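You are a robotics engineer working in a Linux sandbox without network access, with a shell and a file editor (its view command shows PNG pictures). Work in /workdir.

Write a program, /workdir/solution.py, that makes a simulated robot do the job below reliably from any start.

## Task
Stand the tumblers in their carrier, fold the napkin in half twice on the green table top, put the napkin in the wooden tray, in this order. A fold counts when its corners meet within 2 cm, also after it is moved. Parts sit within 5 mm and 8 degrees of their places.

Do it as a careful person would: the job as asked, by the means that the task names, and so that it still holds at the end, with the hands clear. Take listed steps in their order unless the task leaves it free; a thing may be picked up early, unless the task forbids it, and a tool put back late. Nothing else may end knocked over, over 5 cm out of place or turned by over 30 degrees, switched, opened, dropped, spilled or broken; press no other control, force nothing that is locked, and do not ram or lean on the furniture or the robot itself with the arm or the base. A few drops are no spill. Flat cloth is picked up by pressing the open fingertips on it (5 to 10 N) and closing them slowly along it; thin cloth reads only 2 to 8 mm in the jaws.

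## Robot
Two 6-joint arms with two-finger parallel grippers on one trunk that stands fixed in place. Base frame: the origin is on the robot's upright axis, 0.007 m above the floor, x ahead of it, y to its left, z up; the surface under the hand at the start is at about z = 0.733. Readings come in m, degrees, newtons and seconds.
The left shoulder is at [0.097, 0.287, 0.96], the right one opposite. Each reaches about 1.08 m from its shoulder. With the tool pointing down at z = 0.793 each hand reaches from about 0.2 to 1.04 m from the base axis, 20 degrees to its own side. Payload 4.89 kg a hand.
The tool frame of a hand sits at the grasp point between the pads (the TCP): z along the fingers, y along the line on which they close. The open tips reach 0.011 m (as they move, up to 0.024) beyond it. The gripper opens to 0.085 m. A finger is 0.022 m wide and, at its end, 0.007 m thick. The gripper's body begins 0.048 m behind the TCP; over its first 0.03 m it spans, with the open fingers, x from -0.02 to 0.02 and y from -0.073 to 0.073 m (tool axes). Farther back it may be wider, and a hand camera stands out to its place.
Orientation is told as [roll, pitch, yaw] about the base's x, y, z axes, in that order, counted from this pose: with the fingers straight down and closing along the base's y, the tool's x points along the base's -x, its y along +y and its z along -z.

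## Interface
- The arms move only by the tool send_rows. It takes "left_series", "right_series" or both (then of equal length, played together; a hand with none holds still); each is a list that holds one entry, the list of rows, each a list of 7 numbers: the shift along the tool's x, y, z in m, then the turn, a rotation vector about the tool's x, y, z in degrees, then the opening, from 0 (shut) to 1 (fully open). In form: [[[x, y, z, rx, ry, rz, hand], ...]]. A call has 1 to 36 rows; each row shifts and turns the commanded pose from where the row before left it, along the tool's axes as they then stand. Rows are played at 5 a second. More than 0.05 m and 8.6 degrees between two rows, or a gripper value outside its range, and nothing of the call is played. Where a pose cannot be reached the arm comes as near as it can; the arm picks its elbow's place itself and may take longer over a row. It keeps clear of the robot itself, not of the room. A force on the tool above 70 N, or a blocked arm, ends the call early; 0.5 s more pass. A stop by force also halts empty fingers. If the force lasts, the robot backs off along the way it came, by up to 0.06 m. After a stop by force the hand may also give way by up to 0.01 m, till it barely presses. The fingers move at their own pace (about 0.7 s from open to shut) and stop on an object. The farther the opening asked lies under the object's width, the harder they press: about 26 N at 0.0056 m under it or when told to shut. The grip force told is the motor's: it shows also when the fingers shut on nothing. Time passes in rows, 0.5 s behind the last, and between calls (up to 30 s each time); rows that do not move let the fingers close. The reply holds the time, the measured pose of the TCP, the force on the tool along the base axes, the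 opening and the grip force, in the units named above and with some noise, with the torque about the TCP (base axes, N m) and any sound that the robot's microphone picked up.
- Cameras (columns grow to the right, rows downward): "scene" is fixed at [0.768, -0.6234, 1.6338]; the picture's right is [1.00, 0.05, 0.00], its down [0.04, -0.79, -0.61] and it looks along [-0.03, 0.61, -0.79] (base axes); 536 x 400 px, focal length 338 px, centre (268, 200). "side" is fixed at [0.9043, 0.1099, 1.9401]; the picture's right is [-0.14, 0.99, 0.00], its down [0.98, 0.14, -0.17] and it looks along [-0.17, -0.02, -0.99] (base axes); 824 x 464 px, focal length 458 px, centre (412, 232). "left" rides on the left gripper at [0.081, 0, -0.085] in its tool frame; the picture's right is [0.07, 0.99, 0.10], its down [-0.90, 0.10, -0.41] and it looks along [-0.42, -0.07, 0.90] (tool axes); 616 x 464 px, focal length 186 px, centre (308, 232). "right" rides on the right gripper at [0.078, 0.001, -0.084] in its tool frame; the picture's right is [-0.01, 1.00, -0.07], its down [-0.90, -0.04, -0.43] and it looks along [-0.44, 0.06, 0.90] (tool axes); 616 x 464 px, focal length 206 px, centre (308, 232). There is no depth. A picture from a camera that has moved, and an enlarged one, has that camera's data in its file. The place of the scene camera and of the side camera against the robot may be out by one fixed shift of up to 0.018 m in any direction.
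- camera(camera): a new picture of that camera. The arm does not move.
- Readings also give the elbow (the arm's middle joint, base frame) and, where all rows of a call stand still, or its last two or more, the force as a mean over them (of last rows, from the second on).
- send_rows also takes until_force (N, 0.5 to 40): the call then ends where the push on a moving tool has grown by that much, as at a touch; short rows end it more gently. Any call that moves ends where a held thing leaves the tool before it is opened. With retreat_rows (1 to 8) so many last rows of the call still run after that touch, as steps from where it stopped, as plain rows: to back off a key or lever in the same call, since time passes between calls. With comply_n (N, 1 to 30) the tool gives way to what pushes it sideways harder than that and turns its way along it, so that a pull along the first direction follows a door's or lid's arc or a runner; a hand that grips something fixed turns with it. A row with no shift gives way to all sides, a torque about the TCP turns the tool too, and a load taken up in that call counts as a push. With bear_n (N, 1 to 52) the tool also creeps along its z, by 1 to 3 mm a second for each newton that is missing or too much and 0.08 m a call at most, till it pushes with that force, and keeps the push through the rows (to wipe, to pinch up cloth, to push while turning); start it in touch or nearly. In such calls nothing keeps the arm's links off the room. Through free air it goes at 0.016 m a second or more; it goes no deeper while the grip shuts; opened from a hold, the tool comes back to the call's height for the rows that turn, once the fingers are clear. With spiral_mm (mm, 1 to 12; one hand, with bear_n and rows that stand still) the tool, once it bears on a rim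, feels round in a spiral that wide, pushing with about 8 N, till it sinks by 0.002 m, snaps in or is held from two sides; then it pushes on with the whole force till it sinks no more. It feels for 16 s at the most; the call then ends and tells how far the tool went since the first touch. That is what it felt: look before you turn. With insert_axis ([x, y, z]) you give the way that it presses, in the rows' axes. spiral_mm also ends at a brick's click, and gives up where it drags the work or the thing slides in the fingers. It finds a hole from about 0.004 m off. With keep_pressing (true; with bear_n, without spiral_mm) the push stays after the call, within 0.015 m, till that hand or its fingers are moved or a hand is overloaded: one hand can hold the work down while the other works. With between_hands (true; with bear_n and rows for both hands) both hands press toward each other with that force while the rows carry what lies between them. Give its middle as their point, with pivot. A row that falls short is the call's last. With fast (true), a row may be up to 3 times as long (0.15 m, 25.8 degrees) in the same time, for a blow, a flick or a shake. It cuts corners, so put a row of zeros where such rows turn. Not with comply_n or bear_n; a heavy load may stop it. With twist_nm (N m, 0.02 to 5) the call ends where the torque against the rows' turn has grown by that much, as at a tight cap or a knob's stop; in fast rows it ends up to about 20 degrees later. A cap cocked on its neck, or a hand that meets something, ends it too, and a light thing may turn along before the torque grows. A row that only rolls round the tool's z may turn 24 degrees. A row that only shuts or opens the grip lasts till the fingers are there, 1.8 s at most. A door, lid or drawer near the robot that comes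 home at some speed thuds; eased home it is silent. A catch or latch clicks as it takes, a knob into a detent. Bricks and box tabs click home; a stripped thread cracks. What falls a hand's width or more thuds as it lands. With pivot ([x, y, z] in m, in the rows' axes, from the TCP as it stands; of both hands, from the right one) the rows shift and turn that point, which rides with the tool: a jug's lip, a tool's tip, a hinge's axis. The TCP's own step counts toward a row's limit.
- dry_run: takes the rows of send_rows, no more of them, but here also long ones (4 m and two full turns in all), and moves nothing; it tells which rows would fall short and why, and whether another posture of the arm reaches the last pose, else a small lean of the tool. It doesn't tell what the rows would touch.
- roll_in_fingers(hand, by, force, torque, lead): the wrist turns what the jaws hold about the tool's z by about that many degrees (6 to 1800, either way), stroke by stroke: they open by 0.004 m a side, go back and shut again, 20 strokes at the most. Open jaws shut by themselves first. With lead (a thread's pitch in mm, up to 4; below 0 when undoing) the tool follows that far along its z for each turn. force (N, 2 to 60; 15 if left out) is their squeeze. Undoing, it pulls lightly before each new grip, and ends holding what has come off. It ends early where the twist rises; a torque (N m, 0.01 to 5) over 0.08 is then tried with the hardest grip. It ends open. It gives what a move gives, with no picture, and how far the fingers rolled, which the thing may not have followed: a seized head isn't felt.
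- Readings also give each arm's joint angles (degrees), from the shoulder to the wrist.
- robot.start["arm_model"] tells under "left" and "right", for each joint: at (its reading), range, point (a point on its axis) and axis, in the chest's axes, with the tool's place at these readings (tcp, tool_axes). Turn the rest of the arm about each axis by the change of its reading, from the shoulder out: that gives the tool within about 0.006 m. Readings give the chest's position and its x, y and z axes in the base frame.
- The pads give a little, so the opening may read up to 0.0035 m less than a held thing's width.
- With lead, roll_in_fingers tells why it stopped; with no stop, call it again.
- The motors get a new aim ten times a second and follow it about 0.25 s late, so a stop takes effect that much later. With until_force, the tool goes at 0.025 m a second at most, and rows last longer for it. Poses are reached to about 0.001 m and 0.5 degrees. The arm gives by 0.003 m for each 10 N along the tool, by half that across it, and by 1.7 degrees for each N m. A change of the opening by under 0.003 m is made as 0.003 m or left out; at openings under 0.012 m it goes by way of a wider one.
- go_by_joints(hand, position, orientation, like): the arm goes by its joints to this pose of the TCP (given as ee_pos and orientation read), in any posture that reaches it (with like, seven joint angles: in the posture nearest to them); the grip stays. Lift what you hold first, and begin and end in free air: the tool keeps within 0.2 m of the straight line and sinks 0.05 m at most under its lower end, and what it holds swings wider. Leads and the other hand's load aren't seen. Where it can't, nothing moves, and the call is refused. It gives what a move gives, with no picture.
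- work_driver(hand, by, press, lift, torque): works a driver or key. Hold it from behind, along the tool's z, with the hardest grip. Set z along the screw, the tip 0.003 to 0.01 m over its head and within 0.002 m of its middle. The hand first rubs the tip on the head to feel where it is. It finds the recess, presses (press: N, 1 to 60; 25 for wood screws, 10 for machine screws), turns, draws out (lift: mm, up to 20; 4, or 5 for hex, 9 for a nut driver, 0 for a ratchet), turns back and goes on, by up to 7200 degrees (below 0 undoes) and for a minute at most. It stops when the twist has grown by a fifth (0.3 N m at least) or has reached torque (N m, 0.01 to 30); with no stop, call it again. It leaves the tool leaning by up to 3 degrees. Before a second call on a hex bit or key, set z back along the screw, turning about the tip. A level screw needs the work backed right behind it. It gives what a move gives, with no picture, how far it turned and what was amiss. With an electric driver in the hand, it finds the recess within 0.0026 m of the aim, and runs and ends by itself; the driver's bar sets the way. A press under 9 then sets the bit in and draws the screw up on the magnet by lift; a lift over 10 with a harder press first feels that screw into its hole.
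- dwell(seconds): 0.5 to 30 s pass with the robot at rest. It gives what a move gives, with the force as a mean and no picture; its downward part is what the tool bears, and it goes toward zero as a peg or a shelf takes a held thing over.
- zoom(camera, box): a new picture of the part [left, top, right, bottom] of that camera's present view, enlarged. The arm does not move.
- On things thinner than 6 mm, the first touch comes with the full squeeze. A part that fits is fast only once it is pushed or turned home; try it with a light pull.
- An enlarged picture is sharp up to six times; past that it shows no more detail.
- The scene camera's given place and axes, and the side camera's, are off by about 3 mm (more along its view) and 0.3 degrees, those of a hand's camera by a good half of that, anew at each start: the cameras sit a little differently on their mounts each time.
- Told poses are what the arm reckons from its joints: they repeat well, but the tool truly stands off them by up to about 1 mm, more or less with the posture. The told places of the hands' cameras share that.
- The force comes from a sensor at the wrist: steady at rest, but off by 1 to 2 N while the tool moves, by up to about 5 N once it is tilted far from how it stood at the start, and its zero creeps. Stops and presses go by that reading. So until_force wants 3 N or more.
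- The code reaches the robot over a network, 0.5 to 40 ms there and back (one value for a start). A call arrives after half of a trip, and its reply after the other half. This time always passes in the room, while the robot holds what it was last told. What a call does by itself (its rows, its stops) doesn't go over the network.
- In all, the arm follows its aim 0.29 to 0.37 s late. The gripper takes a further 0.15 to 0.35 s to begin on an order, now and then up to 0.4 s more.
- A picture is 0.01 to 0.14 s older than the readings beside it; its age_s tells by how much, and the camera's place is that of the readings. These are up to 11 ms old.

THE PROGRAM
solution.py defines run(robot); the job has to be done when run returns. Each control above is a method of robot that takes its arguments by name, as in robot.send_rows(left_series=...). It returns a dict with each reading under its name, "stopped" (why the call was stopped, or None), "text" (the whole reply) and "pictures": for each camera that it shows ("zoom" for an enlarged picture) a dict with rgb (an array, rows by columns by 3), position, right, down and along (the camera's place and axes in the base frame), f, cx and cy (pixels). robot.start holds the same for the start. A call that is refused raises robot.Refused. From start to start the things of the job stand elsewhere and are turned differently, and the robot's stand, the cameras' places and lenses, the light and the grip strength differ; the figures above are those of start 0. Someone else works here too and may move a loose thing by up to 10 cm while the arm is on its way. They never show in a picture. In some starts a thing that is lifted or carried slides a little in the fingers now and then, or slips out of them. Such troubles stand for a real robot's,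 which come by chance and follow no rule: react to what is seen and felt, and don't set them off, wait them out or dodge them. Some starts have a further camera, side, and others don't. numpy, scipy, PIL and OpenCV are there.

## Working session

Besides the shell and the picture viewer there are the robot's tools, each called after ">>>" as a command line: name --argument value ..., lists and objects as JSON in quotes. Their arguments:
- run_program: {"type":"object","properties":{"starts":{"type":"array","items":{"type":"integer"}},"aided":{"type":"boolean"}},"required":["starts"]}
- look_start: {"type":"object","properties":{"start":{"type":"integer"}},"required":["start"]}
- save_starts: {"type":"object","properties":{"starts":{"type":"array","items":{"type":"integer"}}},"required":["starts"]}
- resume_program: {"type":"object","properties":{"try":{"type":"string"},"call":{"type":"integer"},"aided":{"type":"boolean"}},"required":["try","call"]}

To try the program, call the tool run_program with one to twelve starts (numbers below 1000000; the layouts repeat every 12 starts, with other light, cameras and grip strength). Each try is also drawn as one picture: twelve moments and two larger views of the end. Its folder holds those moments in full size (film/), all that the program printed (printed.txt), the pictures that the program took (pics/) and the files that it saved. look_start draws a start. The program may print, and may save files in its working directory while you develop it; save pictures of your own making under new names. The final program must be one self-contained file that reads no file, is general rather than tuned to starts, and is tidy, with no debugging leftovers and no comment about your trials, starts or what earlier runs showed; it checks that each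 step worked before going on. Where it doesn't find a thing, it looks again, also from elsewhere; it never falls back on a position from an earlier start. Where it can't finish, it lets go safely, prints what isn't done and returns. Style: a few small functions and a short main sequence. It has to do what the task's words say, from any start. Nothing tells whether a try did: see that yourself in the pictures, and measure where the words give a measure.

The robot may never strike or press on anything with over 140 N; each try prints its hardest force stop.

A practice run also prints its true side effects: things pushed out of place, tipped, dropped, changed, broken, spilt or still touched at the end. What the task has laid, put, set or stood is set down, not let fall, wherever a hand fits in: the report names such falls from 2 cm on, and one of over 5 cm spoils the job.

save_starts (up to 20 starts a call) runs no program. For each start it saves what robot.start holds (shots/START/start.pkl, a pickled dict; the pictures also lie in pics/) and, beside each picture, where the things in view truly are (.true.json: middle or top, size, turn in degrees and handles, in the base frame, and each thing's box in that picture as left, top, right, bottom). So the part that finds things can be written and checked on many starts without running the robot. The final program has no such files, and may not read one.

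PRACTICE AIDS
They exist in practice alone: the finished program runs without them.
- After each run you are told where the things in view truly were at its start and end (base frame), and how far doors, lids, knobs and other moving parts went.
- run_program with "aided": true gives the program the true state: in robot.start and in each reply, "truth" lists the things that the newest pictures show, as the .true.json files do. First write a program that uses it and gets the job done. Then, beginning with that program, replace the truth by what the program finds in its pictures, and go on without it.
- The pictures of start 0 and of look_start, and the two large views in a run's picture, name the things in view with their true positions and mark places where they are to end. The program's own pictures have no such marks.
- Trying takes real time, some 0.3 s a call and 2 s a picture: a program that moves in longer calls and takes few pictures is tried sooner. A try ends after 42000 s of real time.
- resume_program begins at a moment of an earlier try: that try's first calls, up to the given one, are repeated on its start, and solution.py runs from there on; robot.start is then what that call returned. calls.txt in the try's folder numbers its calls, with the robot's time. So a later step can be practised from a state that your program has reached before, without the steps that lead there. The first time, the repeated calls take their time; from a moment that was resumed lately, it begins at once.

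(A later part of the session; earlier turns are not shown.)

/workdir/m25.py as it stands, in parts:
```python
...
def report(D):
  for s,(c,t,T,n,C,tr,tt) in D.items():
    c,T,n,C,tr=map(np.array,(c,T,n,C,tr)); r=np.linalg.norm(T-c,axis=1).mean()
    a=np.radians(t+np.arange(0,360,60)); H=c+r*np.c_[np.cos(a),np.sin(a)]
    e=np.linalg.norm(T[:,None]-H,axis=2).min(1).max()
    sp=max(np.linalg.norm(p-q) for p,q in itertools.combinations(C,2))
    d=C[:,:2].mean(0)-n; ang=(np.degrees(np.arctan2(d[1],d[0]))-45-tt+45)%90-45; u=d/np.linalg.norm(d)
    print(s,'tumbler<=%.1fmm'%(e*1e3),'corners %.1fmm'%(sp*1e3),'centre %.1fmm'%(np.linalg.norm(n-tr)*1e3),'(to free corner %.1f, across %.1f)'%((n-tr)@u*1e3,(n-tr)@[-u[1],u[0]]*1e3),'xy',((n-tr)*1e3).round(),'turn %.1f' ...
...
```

>>> run_program --starts '[284,285,286,287,288,289,290,291,292,293,294,295]'

```text
start 284: the program ran to its end; ended at 456 s after 295 calls; force stops 0; side effects: none; picture: runs/036_start284/film.png
truly, at the start (base frame, m): tumbler carrier middle [0.942, 0.376, 0.793], turned 86.0 degrees; steel tea tumbler middle [0.692, 0.306, 0.77], turned -13.0 degrees; steel tea tumbler middle [0.774, 0.495, 0.77], turned -135.0 degrees; steel tea tumbler middle [0.652, 0.426, 0.77], turned 81.0 degrees; steel tea tumbler middle [0.77, 0.232, 0.77], turned -125.0 degrees; steel tea tumbler middle [0.777, 0.334, 0.77], turned 173.0 degrees; steel tea tumbler middle [0.783, 0.413, 0.77], turned -83.0 degrees; napkin middle [0.883, 0.004, 0.737], its own corners [[0.692, 0.165, 0.737], [0.718, -0.186, 0.737], [1.075, -0.159, 0.737], [1.047, 0.193, 0.737]], 100% lying open; green table top top [1.003, 0.013, 0.736], turned -86.0 degrees; tea tray top [0.904, -0.365, 0.741], turned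 -116.0 degrees
truly, at the end (base frame, m): tumbler carrier middle [0.949, 0.403, 0.793], turned 82.0 degrees; steel tea tumbler middle [0.939, 0.34, 0.774], turned 19.0 degrees; steel tea tumbler middle [1.009, 0.425, 0.774], turned -152.0 degrees; steel tea tumbler middle [0.901, 0.442, 0.774], turned 81.0 degrees; steel tea tumbler middle [0.957, 0.465, 0.774], turned -178.0 degrees; steel tea tumbler middle [0.998, 0.363, 0.774], turned -67.0 degrees; steel tea tumbler middle [0.89, 0.379, 0.774], turned -95.0 degrees; napkin middle [0.905, -0.366, 0.743], its own corners [[0.943, -0.472, 0.744], [0.942, -0.476, 0.743], [0.943, -0.477, 0.742], [0.941, -0.472, 0.746]], 27% lying open; green table top top [1.003, 0.013, 0.736], turned -86.0 degrees; tea tray top [0.904, -0.365, 0.741], turned -116.0 degrees
Looking again, because the carrier is no longer where it was.
Looking again, because stopped in row 9 (left hand): the held thing left the tool; the commanded pose is now the measured one.

start 285: the program ran to its end; ended at 433 s after 274 calls; force stops 0; side effects: none; picture: runs/036_start285/film.png
truly, at the start (base frame, m): tumbler carrier middle [0.967, 0.445, 0.803], turned -25.0 degrees; steel tea tumbler middle [0.643, 0.311, 0.781], turned 165.0 degrees; steel tea tumbler middle [0.606, 0.411, 0.781], turned 111.0 degrees; steel tea tumbler middle [0.602, 0.532, 0.781], turned -131.0 degrees; steel tea tumbler middle [0.785, 0.323, 0.781], turned -82.0 degrees; steel tea tumbler middle [0.666, 0.569, 0.781], turned -8.0 degrees; steel tea tumbler middle [0.778, 0.464, 0.781], turned -12.0 degrees; napkin middle [0.815, 0.099, 0.749], its own corners [[0.639, 0.258, 0.747], [0.666, -0.094, 0.747], [0.797, -0.003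, 0.747], [0.995, 0.277, 0.76]], 82% lying open; green table top top [0.95, 0.105, 0.746], turned -86.0 degrees; tea tray top [0.809, -0.239, 0.751], turned -85.0 degrees; wooden tray middle [0.809, -0.239, 0.757], turned -85.0 degrees
truly, at the end (base frame, m): tumbler carrier middle [0.947, 0.443, 0.803], turned -27.0 degrees; steel tea tumbler middle [0.95, 0.381, 0.784], turned -153.0 degrees; steel tea tumbler middle [0.89, 0.472, 0.784], turned 111.0 degrees; steel tea tumbler middle [0.894, 0.409, 0.784], turned -166.0 degrees; steel tea tumbler middle [1.0, 0.478, 0.784], turned -88.0 degrees; steel tea tumbler middle [1.002, 0.416, 0.784], turned 112.0 degrees; steel tea tumbler middle [0.944, 0.505, 0.784], turned -54.0 degrees; napkin middle [0.81, -0.239, 0.755], its own corners [[0.899, -0.31, 0.756], [0.901, -0.315, 0.753], [0.898, -0.313, 0.752], [0.893, -0.315, 0.757]], 25% lying open; green table top top [0.95, 0.105, 0.746], turned -86.0 degrees; tea tray top [0.809, -0.239, 0.751], turned -85.0 degrees; wooden tray middle [0.809, -0.239, 0.757], turned -85.0 degrees
Looking again, because the carrier is no longer where it was.

start 286: the program ran to its end; ended at 368 s after 244 calls; force stops 0; side effects: none; picture: runs/036_start286/film.png
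truly, at the start (base frame, m): tumbler carrier middle [0.922, 0.419, 0.803], turned 23.0 degrees; steel tea tumbler middle [0.868, 0.616, 0.78], turned -176.0 degrees; steel tea tumbler middle [0.675, 0.301, 0.78], turned 136.0 degrees; steel tea tumbler middle [0.681, 0.52, 0.78], turned -131.0 degrees; steel tea tumbler middle [0.764, 0.302, 0.78], turned -71.0 degrees; steel tea tumbler middle [0.758, 0.436, 0.78], turned -102.0 degrees; steel tea tumbler middle [0.692, 0.375, 0.78], turned 75.0 degrees; napkin middle [0.874, 0.071, 0.747], its own corners [[0.686, 0.236, 0.746], [0.706, -0.116, 0.746], [1.063, -0.095, 0.746], [1.042, 0.257, 0.746]], 99% lying open; green table top top [0.971, 0.083, 0.746], turned -89.0 degrees; tea tray top [0.877, -0.323, 0.751], turned -117.0 degrees; wooden tray middle [0.877, -0.323, 0.757], turned -117.0 degrees
truly, at the end (base frame, m): tumbler carrier middle [0.922, 0.419, 0.803], turned 23.0 degrees; steel tea tumbler middle [0.981, 0.444, 0.784], turned -176.0 degrees; steel tea tumbler middle [0.863, 0.394, 0.784], turned 87.0 degrees; steel tea tumbler middle [0.871, 0.458, 0.784], turned -130.0 degrees; steel tea tumbler middle [0.929, 0.482, 0.784], turned -119.0 degrees; steel tea tumbler middle [0.972, 0.382, 0.784], turned 6.0 degrees; steel tea tumbler middle [0.914, 0.356, 0.784], turned 82.0 degrees; napkin middle [0.877, -0.324, 0.753], its own corners [[0.914, -0.434, 0.753], [0.914, -0.435, 0.752], [0.916, -0.436, 0.751], [0.912, -0.433, 0.755]], 26% lying open; green table top top [0.971, 0.083, 0.746], turned -89.0 degrees; tea tray top [0.877, -0.323, 0.751], turned -117.0 degrees

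start 287: the program ran to its end; ended at 407 s after 262 calls; force stops 0; side effects: none; picture: runs/036_start287/film.png
truly, at the start (base frame, m): tumbler carrier middle [0.898, 0.373, 0.797], turned 117.0 degrees; steel tea tumbler middle [0.604, 0.285, 0.774], turned -103.0 degrees; steel tea tumbler middle [0.612, 0.395, 0.774], turned -90.0 degrees; steel tea tumbler middle [0.599, 0.562, 0.774], turned -41.0 degrees; steel tea tumbler middle [0.708, 0.284, 0.774], turned -93.0 degrees; steel tea tumbler middle [0.752, 0.415, 0.774], turned -116.0 degrees; steel tea tumbler middle [0.75, 0.54, 0.774], turned -15.0 degrees; napkin middle [0.806, 0.069, 0.738], its own corners [[0.608, 0.222, 0.738], [0.65, -0.128, 0.738], [1.005, -0.085, 0.738], [0.962, 0.265, 0.738]], 100% lying open; green table top top [0.925, 0.084, 0.737], turned -83.0 degrees; tea tray top [0.854, -0.327, 0.742], turned -100.0 degrees
truly, at the end (base frame, m): tumbler carrier middle [0.898, 0.373, 0.797], turned 117.0 degrees; steel tea tumbler middle [0.928, 0.313, 0.778], turned -37.0 degrees; steel tea tumbler middle [0.869, 0.433, 0.778], turned -109.0 degrees; steel tea tumbler middle [0.862, 0.315, 0.778], turned -42.0 degrees; steel tea tumbler middle [0.936, 0.428, 0.778], turned -172.0 degrees; steel tea tumbler middle [0.966, 0.37, 0.778], turned -119.0 degrees; steel tea tumbler middle [0.831, 0.378, 0.778], turned 54.0 degrees; napkin middle [0.856, -0.329, 0.746], its own corners [[0.922, -0.425, 0.746], [0.924, -0.425, 0.745], [0.924, -0.426, 0.743], [0.92, -0.425, 0.748]], 26% lying open; green table top top [0.925, 0.084, 0.737], turned -83.0 degrees; tea tray top [0.854, -0.327, 0.742], turned -100.0 degrees; wooden tray middle [0.854, -0.327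, 0.748], turned -100.0 degrees
Looking again, because the tumbler is no longer where it was.
Looking again, because the tumbler slipped from the fingers.

start 288: the program ran to its end; ended at 393 s after 260 calls; force stops 0; side effects: none; picture: runs/036_start288/film.png
truly, at the start (base frame, m): tumbler carrier middle [0.947, 0.45, 0.79], turned -45.0 degrees; steel tea tumbler middle [0.661, 0.309, 0.767], turned -81.0 degrees; steel tea tumbler middle [0.639, 0.391, 0.767], turned -85.0 degrees; steel tea tumbler middle [0.693, 0.631, 0.767], turned -56.0 degrees; steel tea tumbler middle [0.759, 0.311, 0.767], turned -90.0 degrees; steel tea tumbler middle [0.645, 0.514, 0.767], turned -174.0 degrees; steel tea tumbler middle [0.777, 0.533, 0.767], turned -83.0 degrees; napkin middle [0.823, 0.071, 0.734], its own corners [[0.645, 0.248, 0.733], [0.644, -0.104, 0.733], [1.001, -0.105, 0.733], [1.002, 0.247, 0.733]], 100% lying open; green table top top [0.938, 0.091, 0.733], turned -90.0 degrees; tea tray top [0.808, -0.297, 0.738], turned -103.0 degrees; wooden tray middle [0.808, -0.297, 0.744], turned -103.0 degrees
truly, at the end (base frame, m): tumbler carrier middle [0.947, 0.45, 0.79], turned -45.0 degrees; steel tea tumbler middle [0.93, 0.389, 0.771], turned -39.0 degrees; steel tea tumbler middle [0.885, 0.432, 0.771], turned -1.0 degrees; steel tea tumbler middle [0.901, 0.495, 0.771], turned -53.0 degrees; steel tea tumbler middle [0.963, 0.509, 0.771], turned -138.0 degrees; steel tea tumbler middle [0.992, 0.407, 0.771], turned -111.0 degrees; steel tea tumbler middle [1.007, 0.467, 0.771], turned -101.0 degrees; napkin middle [0.809, -0.298, 0.741], its own corners [[0.87, -0.401, 0.74], [0.873, -0.4, 0.739], [0.873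, -0.399, 0.738], [0.868, -0.399, 0.742]], 26% lying open; green table top top [0.938, 0.091, 0.733], turned -90.0 degrees; tea tray top [0.808, -0.297, 0.738], turned -103.0 degrees; wooden tray middle [0.808, -0.297, 0.744], turned -103.0 degrees
Looking again, because the tumbler is no longer where it was.

start 289: the program ran to its end; ended at 382 s after 245 calls; force stops 0; side effects: none; picture: runs/036_start289/film.png
truly, at the start (base frame, m): tumbler carrier middle [0.914, 0.455, 0.805], turned -90.0 degrees; steel tea tumbler middle [0.657, 0.364, 0.783], turned -159.0 degrees; steel tea tumbler middle [0.599, 0.458, 0.783], turned 98.0 degrees; steel tea tumbler middle [0.778, 0.408, 0.783], turned 81.0 degrees; steel tea tumbler middle [0.811, 0.652, 0.783], turned 14.0 degrees; steel tea tumbler middle [0.664, 0.607, 0.783], turned -93.0 degrees; steel tea tumbler middle [0.691, 0.534, 0.783], turned -154.0 degrees; napkin middle [0.855, 0.113, 0.749], its own corners [[0.662, 0.272, 0.749], [0.693, -0.079, 0.749], [1.049, -0.047, 0.749], [1.017, 0.304, 0.749]], 100% lying open; green table top top [0.961, 0.136, 0.748], turned -84.0 degrees; tea tray top [0.843, -0.249, 0.753], turned -88.0 degrees
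truly, at the end (base frame, m): tumbler carrier middle [0.914, 0.456, 0.805], turned -90.0 degrees; steel tea tumbler middle [0.913, 0.392, 0.787], turned -123.0 degrees; steel tea tumbler middle [0.858, 0.424, 0.787], turned 8.0 degrees; steel tea tumbler middle [0.969, 0.489, 0.787], turned -38.0 degrees; steel tea tumbler middle [0.968, 0.424, 0.787], turned 120.0 degrees; steel tea tumbler middle [0.857, 0.486, 0.787], turned -94.0 degrees; steel tea tumbler middle [0.913, 0.519, 0.787], turned -178.0 degrees; napkin middle [0.844, -0.251, 0.756], its own corners [[0.763, -0.337, 0.755], [0.767, -0.337, 0.754], [0.764, -0.335, 0.754], [0.764, -0.336, 0.758]], 26% lying open; green table top top [0.961, 0.136, 0.748], turned -84.0 degrees; tea tray top [0.843, -0.249, 0.753], turned -88.0 degrees

start 290: the program ran to its end; ended at 416 s after 274 calls; force stops 0; side effects: none; picture: runs/036_start290/film.png
truly, at the start (base frame, m): tumbler carrier middle [0.897, 0.402, 0.806], turned 96.0 degrees; steel tea tumbler middle [0.632, 0.297, 0.782], turned 51.0 degrees; steel tea tumbler middle [0.633, 0.41, 0.782], turned -87.0 degrees; steel tea tumbler middle [0.596, 0.617, 0.782], turned -85.0 degrees; steel tea tumbler middle [0.712, 0.308, 0.782], turned 178.0 degrees; steel tea tumbler middle [0.717, 0.457, 0.782], turned -83.0 degrees; steel tea tumbler middle [0.707, 0.574, 0.782], turned 101.0 degrees; napkin middle [0.817, 0.068, 0.747], its own corners [[0.623, 0.226, 0.747], [0.655, -0.125, 0.747], [1.011, -0.092, 0.747], [0.978, 0.26, 0.747]], 100% lying open; green table top top [0.944, 0.088, 0.746], turned -85.0 degrees; tea tray top [0.897, -0.291, 0.751], turned -57.0 degrees
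truly, at the end (base frame, m): tumbler carrier middle [0.897, 0.402, 0.806], turned 96.0 degrees; steel tea tumbler middle [0.903, 0.337, 0.786], turned 93.0 degrees; steel tea tumbler middle [0.842, 0.363, 0.786], turned -87.0 degrees; steel tea tumbler middle [0.835, 0.431, 0.786], turned 31.0 degrees; steel tea tumbler middle [0.95, 0.439, 0.786], turned 54.0 degrees; steel tea tumbler middle [0.955, 0.376, 0.786], turned 37.0 degrees; steel tea tumbler middle [0.891, 0.468, 0.786], turned 59.0 degrees; napkin middle [0.899, -0.291, 0.753], its own corners [[0.875, -0.403, 0.754], [0.874, -0.407, 0.752], [0.876, -0.404, 0.751], [0.871, -0.4, 0.756]], 26% lying open; green table top top [0.944, 0.088, 0.746], turned -85.0 degrees; tea tray top [0.897, -0.291, 0.751], turned -57.0 degrees
Looking again, because stopped in row 12 (left hand): the held thing left the tool; the commanded pose is now the measured one.
Looking again, because stopped in row 9 (left hand): the held thing left the tool; the commanded pose is now the measured one.

start 291: the program ran to its end; ended at 371 s after 246 calls; force stops 0; side effects: none; picture: runs/036_start291/film.png
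truly, at the start (base frame, m): tumbler carrier middle [0.892, 0.333, 0.792], turned -178.0 degrees; steel tea tumbler middle [0.654, 0.296, 0.77], turned 33.0 degrees; steel tea tumbler middle [0.694, 0.414, 0.77], turned -177.0 degrees; steel tea tumbler middle [0.617, 0.432, 0.77], turned -35.0 degrees; steel tea tumbler middle [0.721, 0.251, 0.77], turned -113.0 degrees; steel tea tumbler middle [0.736, 0.344, 0.77], turned -83.0 degrees; steel tea tumbler middle [0.818, 0.57, 0.77], turned 51.0 degrees; napkin middle [0.802, 0.025, 0.739], its own corners [[0.624, 0.186, 0.736], [0.647, -0.171, 0.739], [0.9, 0.051, 0.738], [0.981, 0.191, 0.736]], 83% lying open; green table top top [0.925, 0.015, 0.736], turned -89.0 degrees; tea tray top [0.859, -0.317, 0.741], turned -82.0 degrees
truly, at the end (base frame, m): tumbler carrier middle [0.892, 0.333, 0.792], turned -178.0 degrees; steel tea tumbler middle [0.863, 0.277, 0.774], turned 45.0 degrees; steel tea tumbler middle [0.86, 0.386, 0.774], turned 170.0 degrees; steel tea tumbler middle [0.83, 0.331, 0.774], turned 38.0 degrees; steel tea tumbler middle [0.925, 0.281, 0.774], turned -41.0 degrees; steel tea tumbler middle [0.953, 0.335, 0.774], turned -29.0 degrees; steel tea tumbler middle [0.921, 0.388, 0.774], turned -20.0 degrees; napkin middle [0.859, -0.318, 0.743], its own corners [[0.79, -0.412, 0.743], [0.788, -0.414, 0.742], [0.79, -0.414, 0.741], [0.788, -0.408, 0.746]], 26% lying open; green table top top [0.925, 0.015, 0.736], turned -89.0 degrees; tea tray top [0.859, -0.317, 0.741], turned -82.0 degrees; wooden tray middle [0.859, -0.317, 0.747], turned -82.0 degrees

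start 292: the program ran to its end; ended at 370 s after 240 calls; force stops 0; side effects: none; picture: runs/036_start292/film.png
truly, at the start (base frame, m): tumbler carrier middle [0.889, 0.51, 0.793], turned -154.0 degrees; steel tea tumbler middle [0.633, 0.363, 0.771], turned 144.0 degrees; steel tea tumbler middle [0.612, 0.457, 0.771], turned -107.0 degrees; steel tea tumbler middle [0.6, 0.537, 0.771], turned -78.0 degrees; steel tea tumbler middle [0.736, 0.363, 0.771], turned -72.0 degrees; steel tea tumbler middle [0.69, 0.477, 0.771], turned 61.0 degrees; steel tea tumbler middle [0.727, 0.593, 0.771], turned -2.0 degrees; napkin middle [0.88, 0.135, 0.737], its own corners [[0.688, 0.294, 0.737], [0.717, -0.056, 0.737], [1.073, -0.026, 0.737], [1.043, 0.325, 0.737]], 100% lying open; green table top top [0.941, 0.15, 0.736], turned -86.0 degrees; tea tray top [0.815, -0.228, 0.741], turned -120.0 degrees; wooden tray middle [0.815, -0.228, 0.746], turned -120.0 degrees
truly, at the end (base frame, m): tumbler carrier middle [0.889, 0.51, 0.793], turned -154.0 degrees; steel tea tumbler middle [0.885, 0.447, 0.775], turned 180.0 degrees; steel tea tumbler middle [0.831, 0.481, 0.775], turned -146.0 degrees; steel tea tumbler middle [0.835, 0.546, 0.775], turned -48.0 degrees; steel tea tumbler middle [0.942, 0.474, 0.775], turned -132.0 degrees; steel tea tumbler middle [0.894, 0.573, 0.775], turned 13.0 degrees; steel tea tumbler middle [0.945, 0.537, 0.775], turned -116.0 degrees; napkin middle [0.814, -0.227, 0.744], its own corners [[0.849, -0.337, 0.744], [0.851, -0.34, 0.742], [0.851, -0.341, 0.741], [0.843, -0.338, 0.747]], 26% lying open; green table top top [0.941, 0.15, 0.736], turned -86.0 degrees; tea tray top [0.815, -0.228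, 0.741], turned -120.0 degrees; wooden tray middle [0.815, -0.228, 0.746], turned -120.0 degrees
Looking again, because the tumbler is no longer where it was.

start 293: the program ran to its end; ended at 402 s after 267 calls; force stops 0; side effects: none; picture: runs/036_start293/film.png
truly, at the start (base frame, m): tumbler carrier middle [0.938, 0.168, 0.794], turned -67.0 degrees; steel tea tumbler middle [0.669, 0.13, 0.772], turned 163.0 degrees; steel tea tumbler middle [0.694, 0.471, 0.772], turned 13.0 degrees; steel tea tumbler middle [0.697, 0.291, 0.772], turned -92.0 degrees; steel tea tumbler middle [0.91, 0.381, 0.772], turned -127.0 degrees; steel tea tumbler middle [0.766, 0.174, 0.772], turned -95.0 degrees; steel tea tumbler middle [0.814, 0.369, 0.772], turned -83.0 degrees; napkin middle [0.791, -0.124, 0.741], its own corners [[0.645, 0.073, 0.739], [0.604, -0.278, 0.739], [0.959, -0.312, 0.746], [0.845, 0.016, 0.742]], 86% lying open; green table top top [0.92, -0.137, 0.738], turned -97.0 degrees; tea tray top [0.837, -0.527, 0.743], turned -74.0 degrees; wooden tray middle [0.837, -0.527, 0.749], turned -74.0 degrees
truly, at the end (base frame, m): tumbler carrier middle [0.94, 0.168, 0.794], turned -67.0 degrees; steel tea tumbler middle [0.964, 0.112, 0.776], turned -155.0 degrees; steel tea tumbler middle [0.878, 0.176, 0.776], turned 13.0 degrees; steel tea tumbler middle [0.903, 0.118, 0.776], turned -86.0 degrees; steel tea tumbler middle [0.978, 0.216, 0.776], turned -180.0 degrees; steel tea tumbler middle [1.001, 0.161, 0.776], turned -119.0 degrees; steel tea tumbler middle [0.916, 0.226, 0.776], turned -95.0 degrees; napkin middle [0.837, -0.53, 0.745], its own corners [[0.783, -0.635, 0.745], [0.78, -0.633, 0.745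], [0.78, -0.632, 0.744], [0.778, -0.629, 0.747]], 26% lying open; green table top top [0.92, -0.137, 0.738], turned -97.0 degrees; tea tray top [0.837, -0.527, 0.743], turned -74.0 degrees; wooden tray middle [0.837, -0.527, 0.749], turned -74.0 degrees

start 294: the program ran to its end; ended at 389 s after 253 calls; force stops 0; side effects: none; picture: runs/036_start294/film.png
truly, at the start (base frame, m): tumbler carrier middle [0.96, 0.389, 0.8], turned -152.0 degrees; steel tea tumbler middle [0.759, 0.203, 0.775], turned -69.0 degrees; steel tea tumbler middle [0.623, 0.185, 0.775], turned -136.0 degrees; steel tea tumbler middle [0.599, 0.406, 0.775], turned 142.0 degrees; steel tea tumbler middle [0.609, 0.305, 0.775], turned -80.0 degrees; steel tea tumbler middle [0.741, 0.301, 0.775], turned -28.0 degrees; steel tea tumbler middle [0.707, 0.477, 0.775], turned -39.0 degrees; napkin middle [0.836, -0.034, 0.737], its own corners [[0.642, 0.124, 0.737], [0.674, -0.226, 0.737], [1.03, -0.194, 0.737], [0.997, 0.157, 0.737]], 99% lying open; green table top top [0.935, -0.022, 0.736], turned -87.0 degrees; tea tray top [0.842, -0.39, 0.741], turned -90.0 degrees
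truly, at the end (base frame, m): tumbler carrier middle [0.96, 0.389, 0.8], turned -152.0 degrees; steel tea tumbler middle [0.963, 0.459, 0.779], turned -112.0 degrees; steel tea tumbler middle [0.896, 0.355, 0.779], turned 134.0 degrees; steel tea tumbler middle [0.9, 0.427, 0.779], turned 142.0 degrees; steel tea tumbler middle [0.956, 0.317, 0.779], turned -49.0 degrees; steel tea tumbler middle [1.02, 0.35, 0.779], turned 92.0 degrees; steel tea tumbler middle [1.024, 0.421, 0.779], turned -48.0 degrees; napkin middle [0.843, -0.39, 0.743], its own corners [[0.922, -0.472, 0.743], [0.925, -0.472, 0.742], [0.928, -0.472, 0.741], [0.916, -0.473, 0.745]], 26% lying open; green table top top [0.935, -0.022, 0.736], turned -87.0 degrees; tea tray top [0.842, -0.39, 0.741], turned -90.0 degrees; wooden tray middle [0.842, -0.39, 0.747], turned -90.0 degrees

start 295: the program ran to its end; ended at 372 s after 243 calls; force stops 0; side effects: none; picture: runs/036_start295/film.png
truly, at the start (base frame, m): tumbler carrier middle [0.942, 0.331, 0.792], turned 148.0 degrees; steel tea tumbler middle [0.672, 0.128, 0.768], turned -131.0 degrees; steel tea tumbler middle [0.719, 0.492, 0.768], turned 36.0 degrees; steel tea tumbler middle [0.669, 0.22, 0.768], turned -150.0 degrees; steel tea tumbler middle [0.791, 0.148, 0.768], turned -135.0 degrees; steel tea tumbler middle [0.737, 0.361, 0.768], turned 99.0 degrees; steel tea tumbler middle [0.926, 0.158, 0.768], turned 81.0 degrees; napkin middle [0.855, -0.132, 0.732], its own corners [[0.686, 0.052, 0.732], [0.668, -0.299, 0.732], [1.025, -0.317, 0.732], [1.042, 0.036, 0.732]], 99% lying open; green table top top [0.953, -0.121, 0.731], turned -93.0 degrees; tea tray top [0.878, -0.514, 0.736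], turned -53.0 degrees
truly, at the end (base frame, m): tumbler carrier middle [0.938, 0.331, 0.792], turned 148.0 degrees; steel tea tumbler middle [0.88, 0.368, 0.772], turned -89.0 degrees; steel tea tumbler middle [0.94, 0.397, 0.772], turned -6.0 degrees; steel tea tumbler middle [0.878, 0.298, 0.772], turned -156.0 degrees; steel tea tumbler middle [0.934, 0.263, 0.772], turned -92.0 degrees; steel tea tumbler middle [0.996, 0.362, 0.772], turned -21.0 degrees; steel tea tumbler middle [0.994, 0.295, 0.772], turned 116.0 degrees; napkin middle [0.879, -0.513, 0.739], its own corners [[0.866, -0.626, 0.739], [0.866, -0.633, 0.738], [0.865, -0.633, 0.737], [0.858, -0.624, 0.741]], 26% lying open; green table top top [0.953, -0.121, 0.731], turned -93.0 degrees; tea tray top [0.878, -0.514, 0.736], turned -53.0 degrees
```

```bash
cd /workdir && cmp solution.py solution_036.py && cat m25.py | head -60 | cut -c1-220 | tail -32; cat > m36.py <<'EOF'
from m25 import report
D={
284:([0.949,0.403],82,[[0.939,0.34],[1.009,0.425],[0.901,0.442],[0.957,0.465],[0.998,0.363],[0.89,0.379]],[0.905,-0.366],[[0.943,-0.472,0.744],[0.942,-0.476,0.743],[0.943,-0.477,0.742],[0.941,-0.472,0.746]],[0.904,-0.365],-116),
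285:([0.947,0.443],-27,[[0.95,0.381],[0.89,0.472],[0.894,0.409],[1.0,0.478],[1.002,0.416],[0.944,0.505]],[0.81,-0.239],[[0.899,-0.31,0.756],[0.901,-0.315,0.753],[0.898,-0.313,0.752],[0.893,-0.315,0.757]],[0.809,-0.239],-85),
286:([0.922,0.419],23,[[0.981,0.444],[0.863,0.394],[0.871,0.458],[0.929,0.482],[0.972,0.382],[0.914,0.356]],[0.877,-0.324],[[0.914,-0.434,0.753],[0.914,-0.435,0.752],[0.916,-0.436,0.751],[0.912,-0.433,0.755]],[0.877,-0.323],-117),
287:([0.898,0.373],117,[[0.928,0.313],[0.869,0.433],[0.862,0.315],[0.936,0.428],[0.966,0.37],[0.831,0.378]],[0.856,-0.329],[[0.922,-0.425,0.746],[0.924,-0.425,0.745],[0.924,-0.426,0.743],[0.92,-0.425,0.748]],[0.854,-0.327],-100),
288:([0.947,0.45],-45,[[0.93,0.389],[0.885,0.432],[0.901,0.495],[0.963,0.509],[0.992,0.407],[1.007,0.467]],[0.809,-0.298],[[0.87,-0.401,0.74],[0.873,-0.4,0.739],[0.873,-0.399,0.738],[0.868,-0.399,0.742]],[0.808,-0.297],-103),
289:([0.914,0.456],-90,[[0.913,0.392],[0.858,0.424],[0.969,0.489],[0.968,0.424],[0.857,0.486],[0.913,0.519]],[0.844,-0.251],[[0.763,-0.337,0.755],[0.767,-0.337,0.754],[0.764,-0.335,0.754],[0.764,-0.336,0.758]],[0.843,-0.249],-88),
290:([0.897,0.402],96,[[0.903,0.337],[0.842,0.363],[0.835,0.431],[0.95,0.439],[0.955,0.376],[0.891,0.468]],[0.899,-0.291],[[0.875,-0.403,0.754],[0.874,-0.407,0.752],[0.876,-0.404,0.751],[0.871,-0.4,0.756]],[0.897,-0.291],-57),
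291:([0.892,0.333],-178,[[0.863,0.277],[0.86,0.386],[0.83,0.331],[0.925,0.281],[0.953,0.335],[0.921,0.388]],[0.859,-0.318],[[0.79,-0.412,0.743],[0.788,-0.414,0.742],[0.79,-0.414,0.741],[0.788,-0.408,0.746]],[0.859,-0.317],-82),
292:([0.889,0.51],-154,[[0.885,0.447],[0.831,0.481],[0.835,0.546],[0.942,0.474],[0.894,0.573],[0.945,0.537]],[0.814,-0.227],[[0.849,-0.337,0.744],[0.851,-0.34,0.742],[0.851,-0.341,0.741],[0.843,-0.338,0.747]],[0.815,-0.228],-120),
293:([0.94,0.168],-67,[[0.964,0.112],[0.878,0.176],[0.903,0.118],[0.978,0.216],[1.001,0.161],[0.916,0.226]],[0.837,-0.53],[[0.783,-0.635,0.745],[0.78,-0.633,0.745],[0.78,-0.632,0.744],[0.778,-0.629,0.747]],[0.837,-0.527],-74),
294:([0.96,0.389],-152,[[0.963,0.459],[0.896,0.355],[0.9,0.427],[0.956,0.317],[1.02,0.35],[1.024,0.421]],[0.843,-0.39],[[0.922,-0.472,0.743],[0.925,-0.472,0.742],[0.928,-0.472,0.741],[0.916,-0.473,0.745]],[0.842,-0.39],-90),
295:([0.938,0.331],148,[[0.88,0.368],[0.94,0.397],[0.878,0.298],[0.934,0.263],[0.996,0.362],[0.994,0.295]],[0.879,-0.513],[[0.866,-0.626,0.739],[0.866,-0.633,0.738],[0.865,-0.633,0.737],[0.858,-0.624,0.741]],[0.878,-0.514],-53),
}
report(D)
EOF
python3 m36.py
```

```text
import numpy as np, itertools
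D={
236:([0.939,0.375],86,[[0.886,0.409],[0.942,0.436],[0.881,0.346],[0.933,0.313],[0.989,0.341],[0.994,0.401]],[0.906,-0.37],[[0.942,-0.477,0.744],[0.942,-0.481,0.742],[0.945,-0.481,0.742],[0.934,-0.475,0.746]],[0.904,-0.36
237:([0.967,0.445],-25,[[0.971,0.382],[0.911,0.472],[0.914,0.408],[1.018,0.481],[0.963,0.506],[1.024,0.416]],[0.811,-0.241],[[0.9,-0.314,0.754],[0.902,-0.316,0.753],[0.901,-0.315,0.752],[0.896,-0.315,0.757]],[0.809,-0.23
238:([0.922,0.419],24,[[0.981,0.444],[0.863,0.392],[0.871,0.456],[0.928,0.481],[0.971,0.381],[0.914,0.357]],[0.877,-0.324],[[0.914,-0.436,0.753],[0.91,-0.439,0.752],[0.916,-0.438,0.751],[0.909,-0.435,0.756]],[0.877,-0.32
239:([0.896,0.374],116,[[0.858,0.319],[0.866,0.435],[0.828,0.379],[0.925,0.315],[0.964,0.371],[0.932,0.43]],[0.855,-0.329],[[0.921,-0.421,0.745],[0.923,-0.425,0.744],[0.924,-0.426,0.743],[0.915,-0.424,0.747]],[0.854,-0.3
240:([0.946,0.452],-45,[[0.93,0.391],[0.99,0.408],[0.962,0.512],[1.008,0.468],[0.902,0.497],[0.884,0.437]],[0.809,-0.298],[[0.866,-0.397,0.74],[0.872,-0.397,0.739],[0.873,-0.402,0.738],[0.862,-0.397,0.742]],[0.808,-0.297
241:([0.914,0.455],-90,[[0.915,0.392],[0.858,0.424],[0.969,0.488],[0.968,0.424],[0.859,0.488],[0.914,0.517]],[0.838,-0.251],[[0.76,-0.336,0.756],[0.76,-0.341,0.755],[0.76,-0.341,0.754],[0.758,-0.333,0.759]],[0.843,-0.249
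242:([0.897,0.402],95,[[0.903,0.335],[0.837,0.431],[0.842,0.363],[0.958,0.373],[0.952,0.441],[0.891,0.468]],[0.895,-0.297],[[0.871,-0.411,0.753],[0.869,-0.411,0.752],[0.869,-0.413,0.751],[0.869,-0.409,0.756]],[0.897,-0.2
243:([0.892,0.334],-178,[[0.861,0.278],[0.859,0.386],[0.828,0.333],[0.923,0.282],[0.955,0.336],[0.921,0.387]],[0.857,-0.318],[[0.788,-0.411,0.743],[0.788,-0.413,0.742],[0.789,-0.415,0.741],[0.787,-0.405,0.745]],[0.859,-0
244:([0.889,0.508],-154,[[0.883,0.445],[0.831,0.48],[0.835,0.544],[0.941,0.471],[0.893,0.57],[0.944,0.535]],[0.814,-0.23],[[0.847,-0.342,0.743],[0.843,-0.345,0.742],[0.844,-0.344,0.741],[0.84,-0.343,0.745]],[0.815,-0.228
245:([0.939,0.169],-67,[[0.964,0.113],[0.878,0.177],[0.903,0.12],[0.978,0.217],[1.002,0.16],[0.915,0.227]],[0.836,-0.527],[[0.781,-0.629,0.746],[0.782,-0.634,0.745],[0.782,-0.634,0.744],[0.779,-0.625,0.747]],[0.837,-0.52
246:([0.96,0.389],-152,[[0.961,0.461],[0.895,0.356],[0.898,0.428],[0.956,0.32],[1.018,0.352],[1.023,0.422]],[0.843,-0.392],[[0.919,-0.474,0.743],[0.924,-0.472,0.742],[0.924,-0.472,0.741],[0.918,-0.472,0.745]],[0.842,-0.3
247:([0.941,0.332],147,[[0.882,0.369],[0.945,0.4],[0.879,0.302],[0.937,0.265],[0.999,0.363],[0.998,0.295]],[0.878,-0.515],[[0.864,-0.628,0.739],[0.863,-0.631,0.738],[0.865,-0.631,0.737],[0.861,-0.627,0.741]],[0.878,-0.51
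}
def report(D):
  for s,(c,t,T,n,C,tr,tt) in D.items():
    c,T,n,C,tr=map(np.array,(c,T,n,C,tr)); r=np.linalg.norm(T-c,axis=1).mean()
    a=np.radians(t+np.arange(0,360,60)); H=c+r*np.c_[np.cos(a),np.sin(a)]
    e=np.linalg.norm(T[:,None]-H,axis=2).min(1).max()
    sp=max(np.linalg.norm(p-q) for p,q in itertools.combinations(C,2))
    d=C[:,:2].mean(0)-n; ang=(np.degrees(np.arctan2(d[1],d[0]))-45-tt+45)%90-45; u=d/np.linalg.norm(d)
    print(s,'tumbler<=%.1fmm'%(e*1e3),'corners %.1fmm'%(sp*1e3),'centre %.1fmm'%(np.linalg.norm(n-tr)*1e3),'(to free corner %.1f, across %.1f)'%((n-tr)@u*1e3,(n-tr)@[-u[1],u[0]]*1e3),'xy',((n-tr)*1e3).round(),'turn %.1f'
if __name__=='__main__': report(D)
284 tumbler<=2.2mm corners 6.7mm centre 1.4mm (to free corner 1.3, across 0.6) xy [ 1. -1.] turn -0.0
285 tumbler<=1.7mm corners 8.9mm centre 1.0mm (to free corner 0.8, across 0.6) xy [1. 0.] turn -0.2
286 tumbler<=1.5mm corners 6.4mm centre 1.0mm (to free corner 0.9, across -0.3) xy [ 0. -1.] turn 0.5
287 tumbler<=2.0mm corners 6.5mm centre 2.8mm (to free corner 2.8, across 0.5) xy [ 2. -2.] turn -0.4
288 tumbler<=2.0mm corners 6.4mm centre 1.4mm (to free corner 1.4, across 0.3) xy [ 1. -1.] turn -0.6
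289 tumbler<=2.6mm corners 5.1mm centre 2.2mm (to free corner 0.8, across 2.1) xy [ 1. -2.] turn -0.0
290 tumbler<=2.8mm corners 8.6mm centre 2.0mm (to free corner -0.4, across 2.0) xy [2. 0.] turn -0.5
291 tumbler<=1.3mm corners 8.1mm centre 1.0mm (to free corner 0.8, across 0.6) xy [ 0. -1.] turn 0.3
292 tumbler<=1.6mm corners 10.4mm centre 1.4mm (to free corner -1.3, across -0.7) xy [-1.  1.] turn 2.1
293 tumbler<=1.6mm corners 8.1mm centre 3.0mm (to free corner 2.6, across 1.5) xy [ 0. -3.] turn -0.0
294 tumbler<=1.8mm corners 12.7mm centre 1.0mm (to free corner 0.7, across 0.7) xy [1. 0.] turn -0.9
295 tumbler<=1.8mm corners 12.4mm centre 1.4mm (to free corner -1.1, across 0.9) xy [1. 1.] turn 0.5
```

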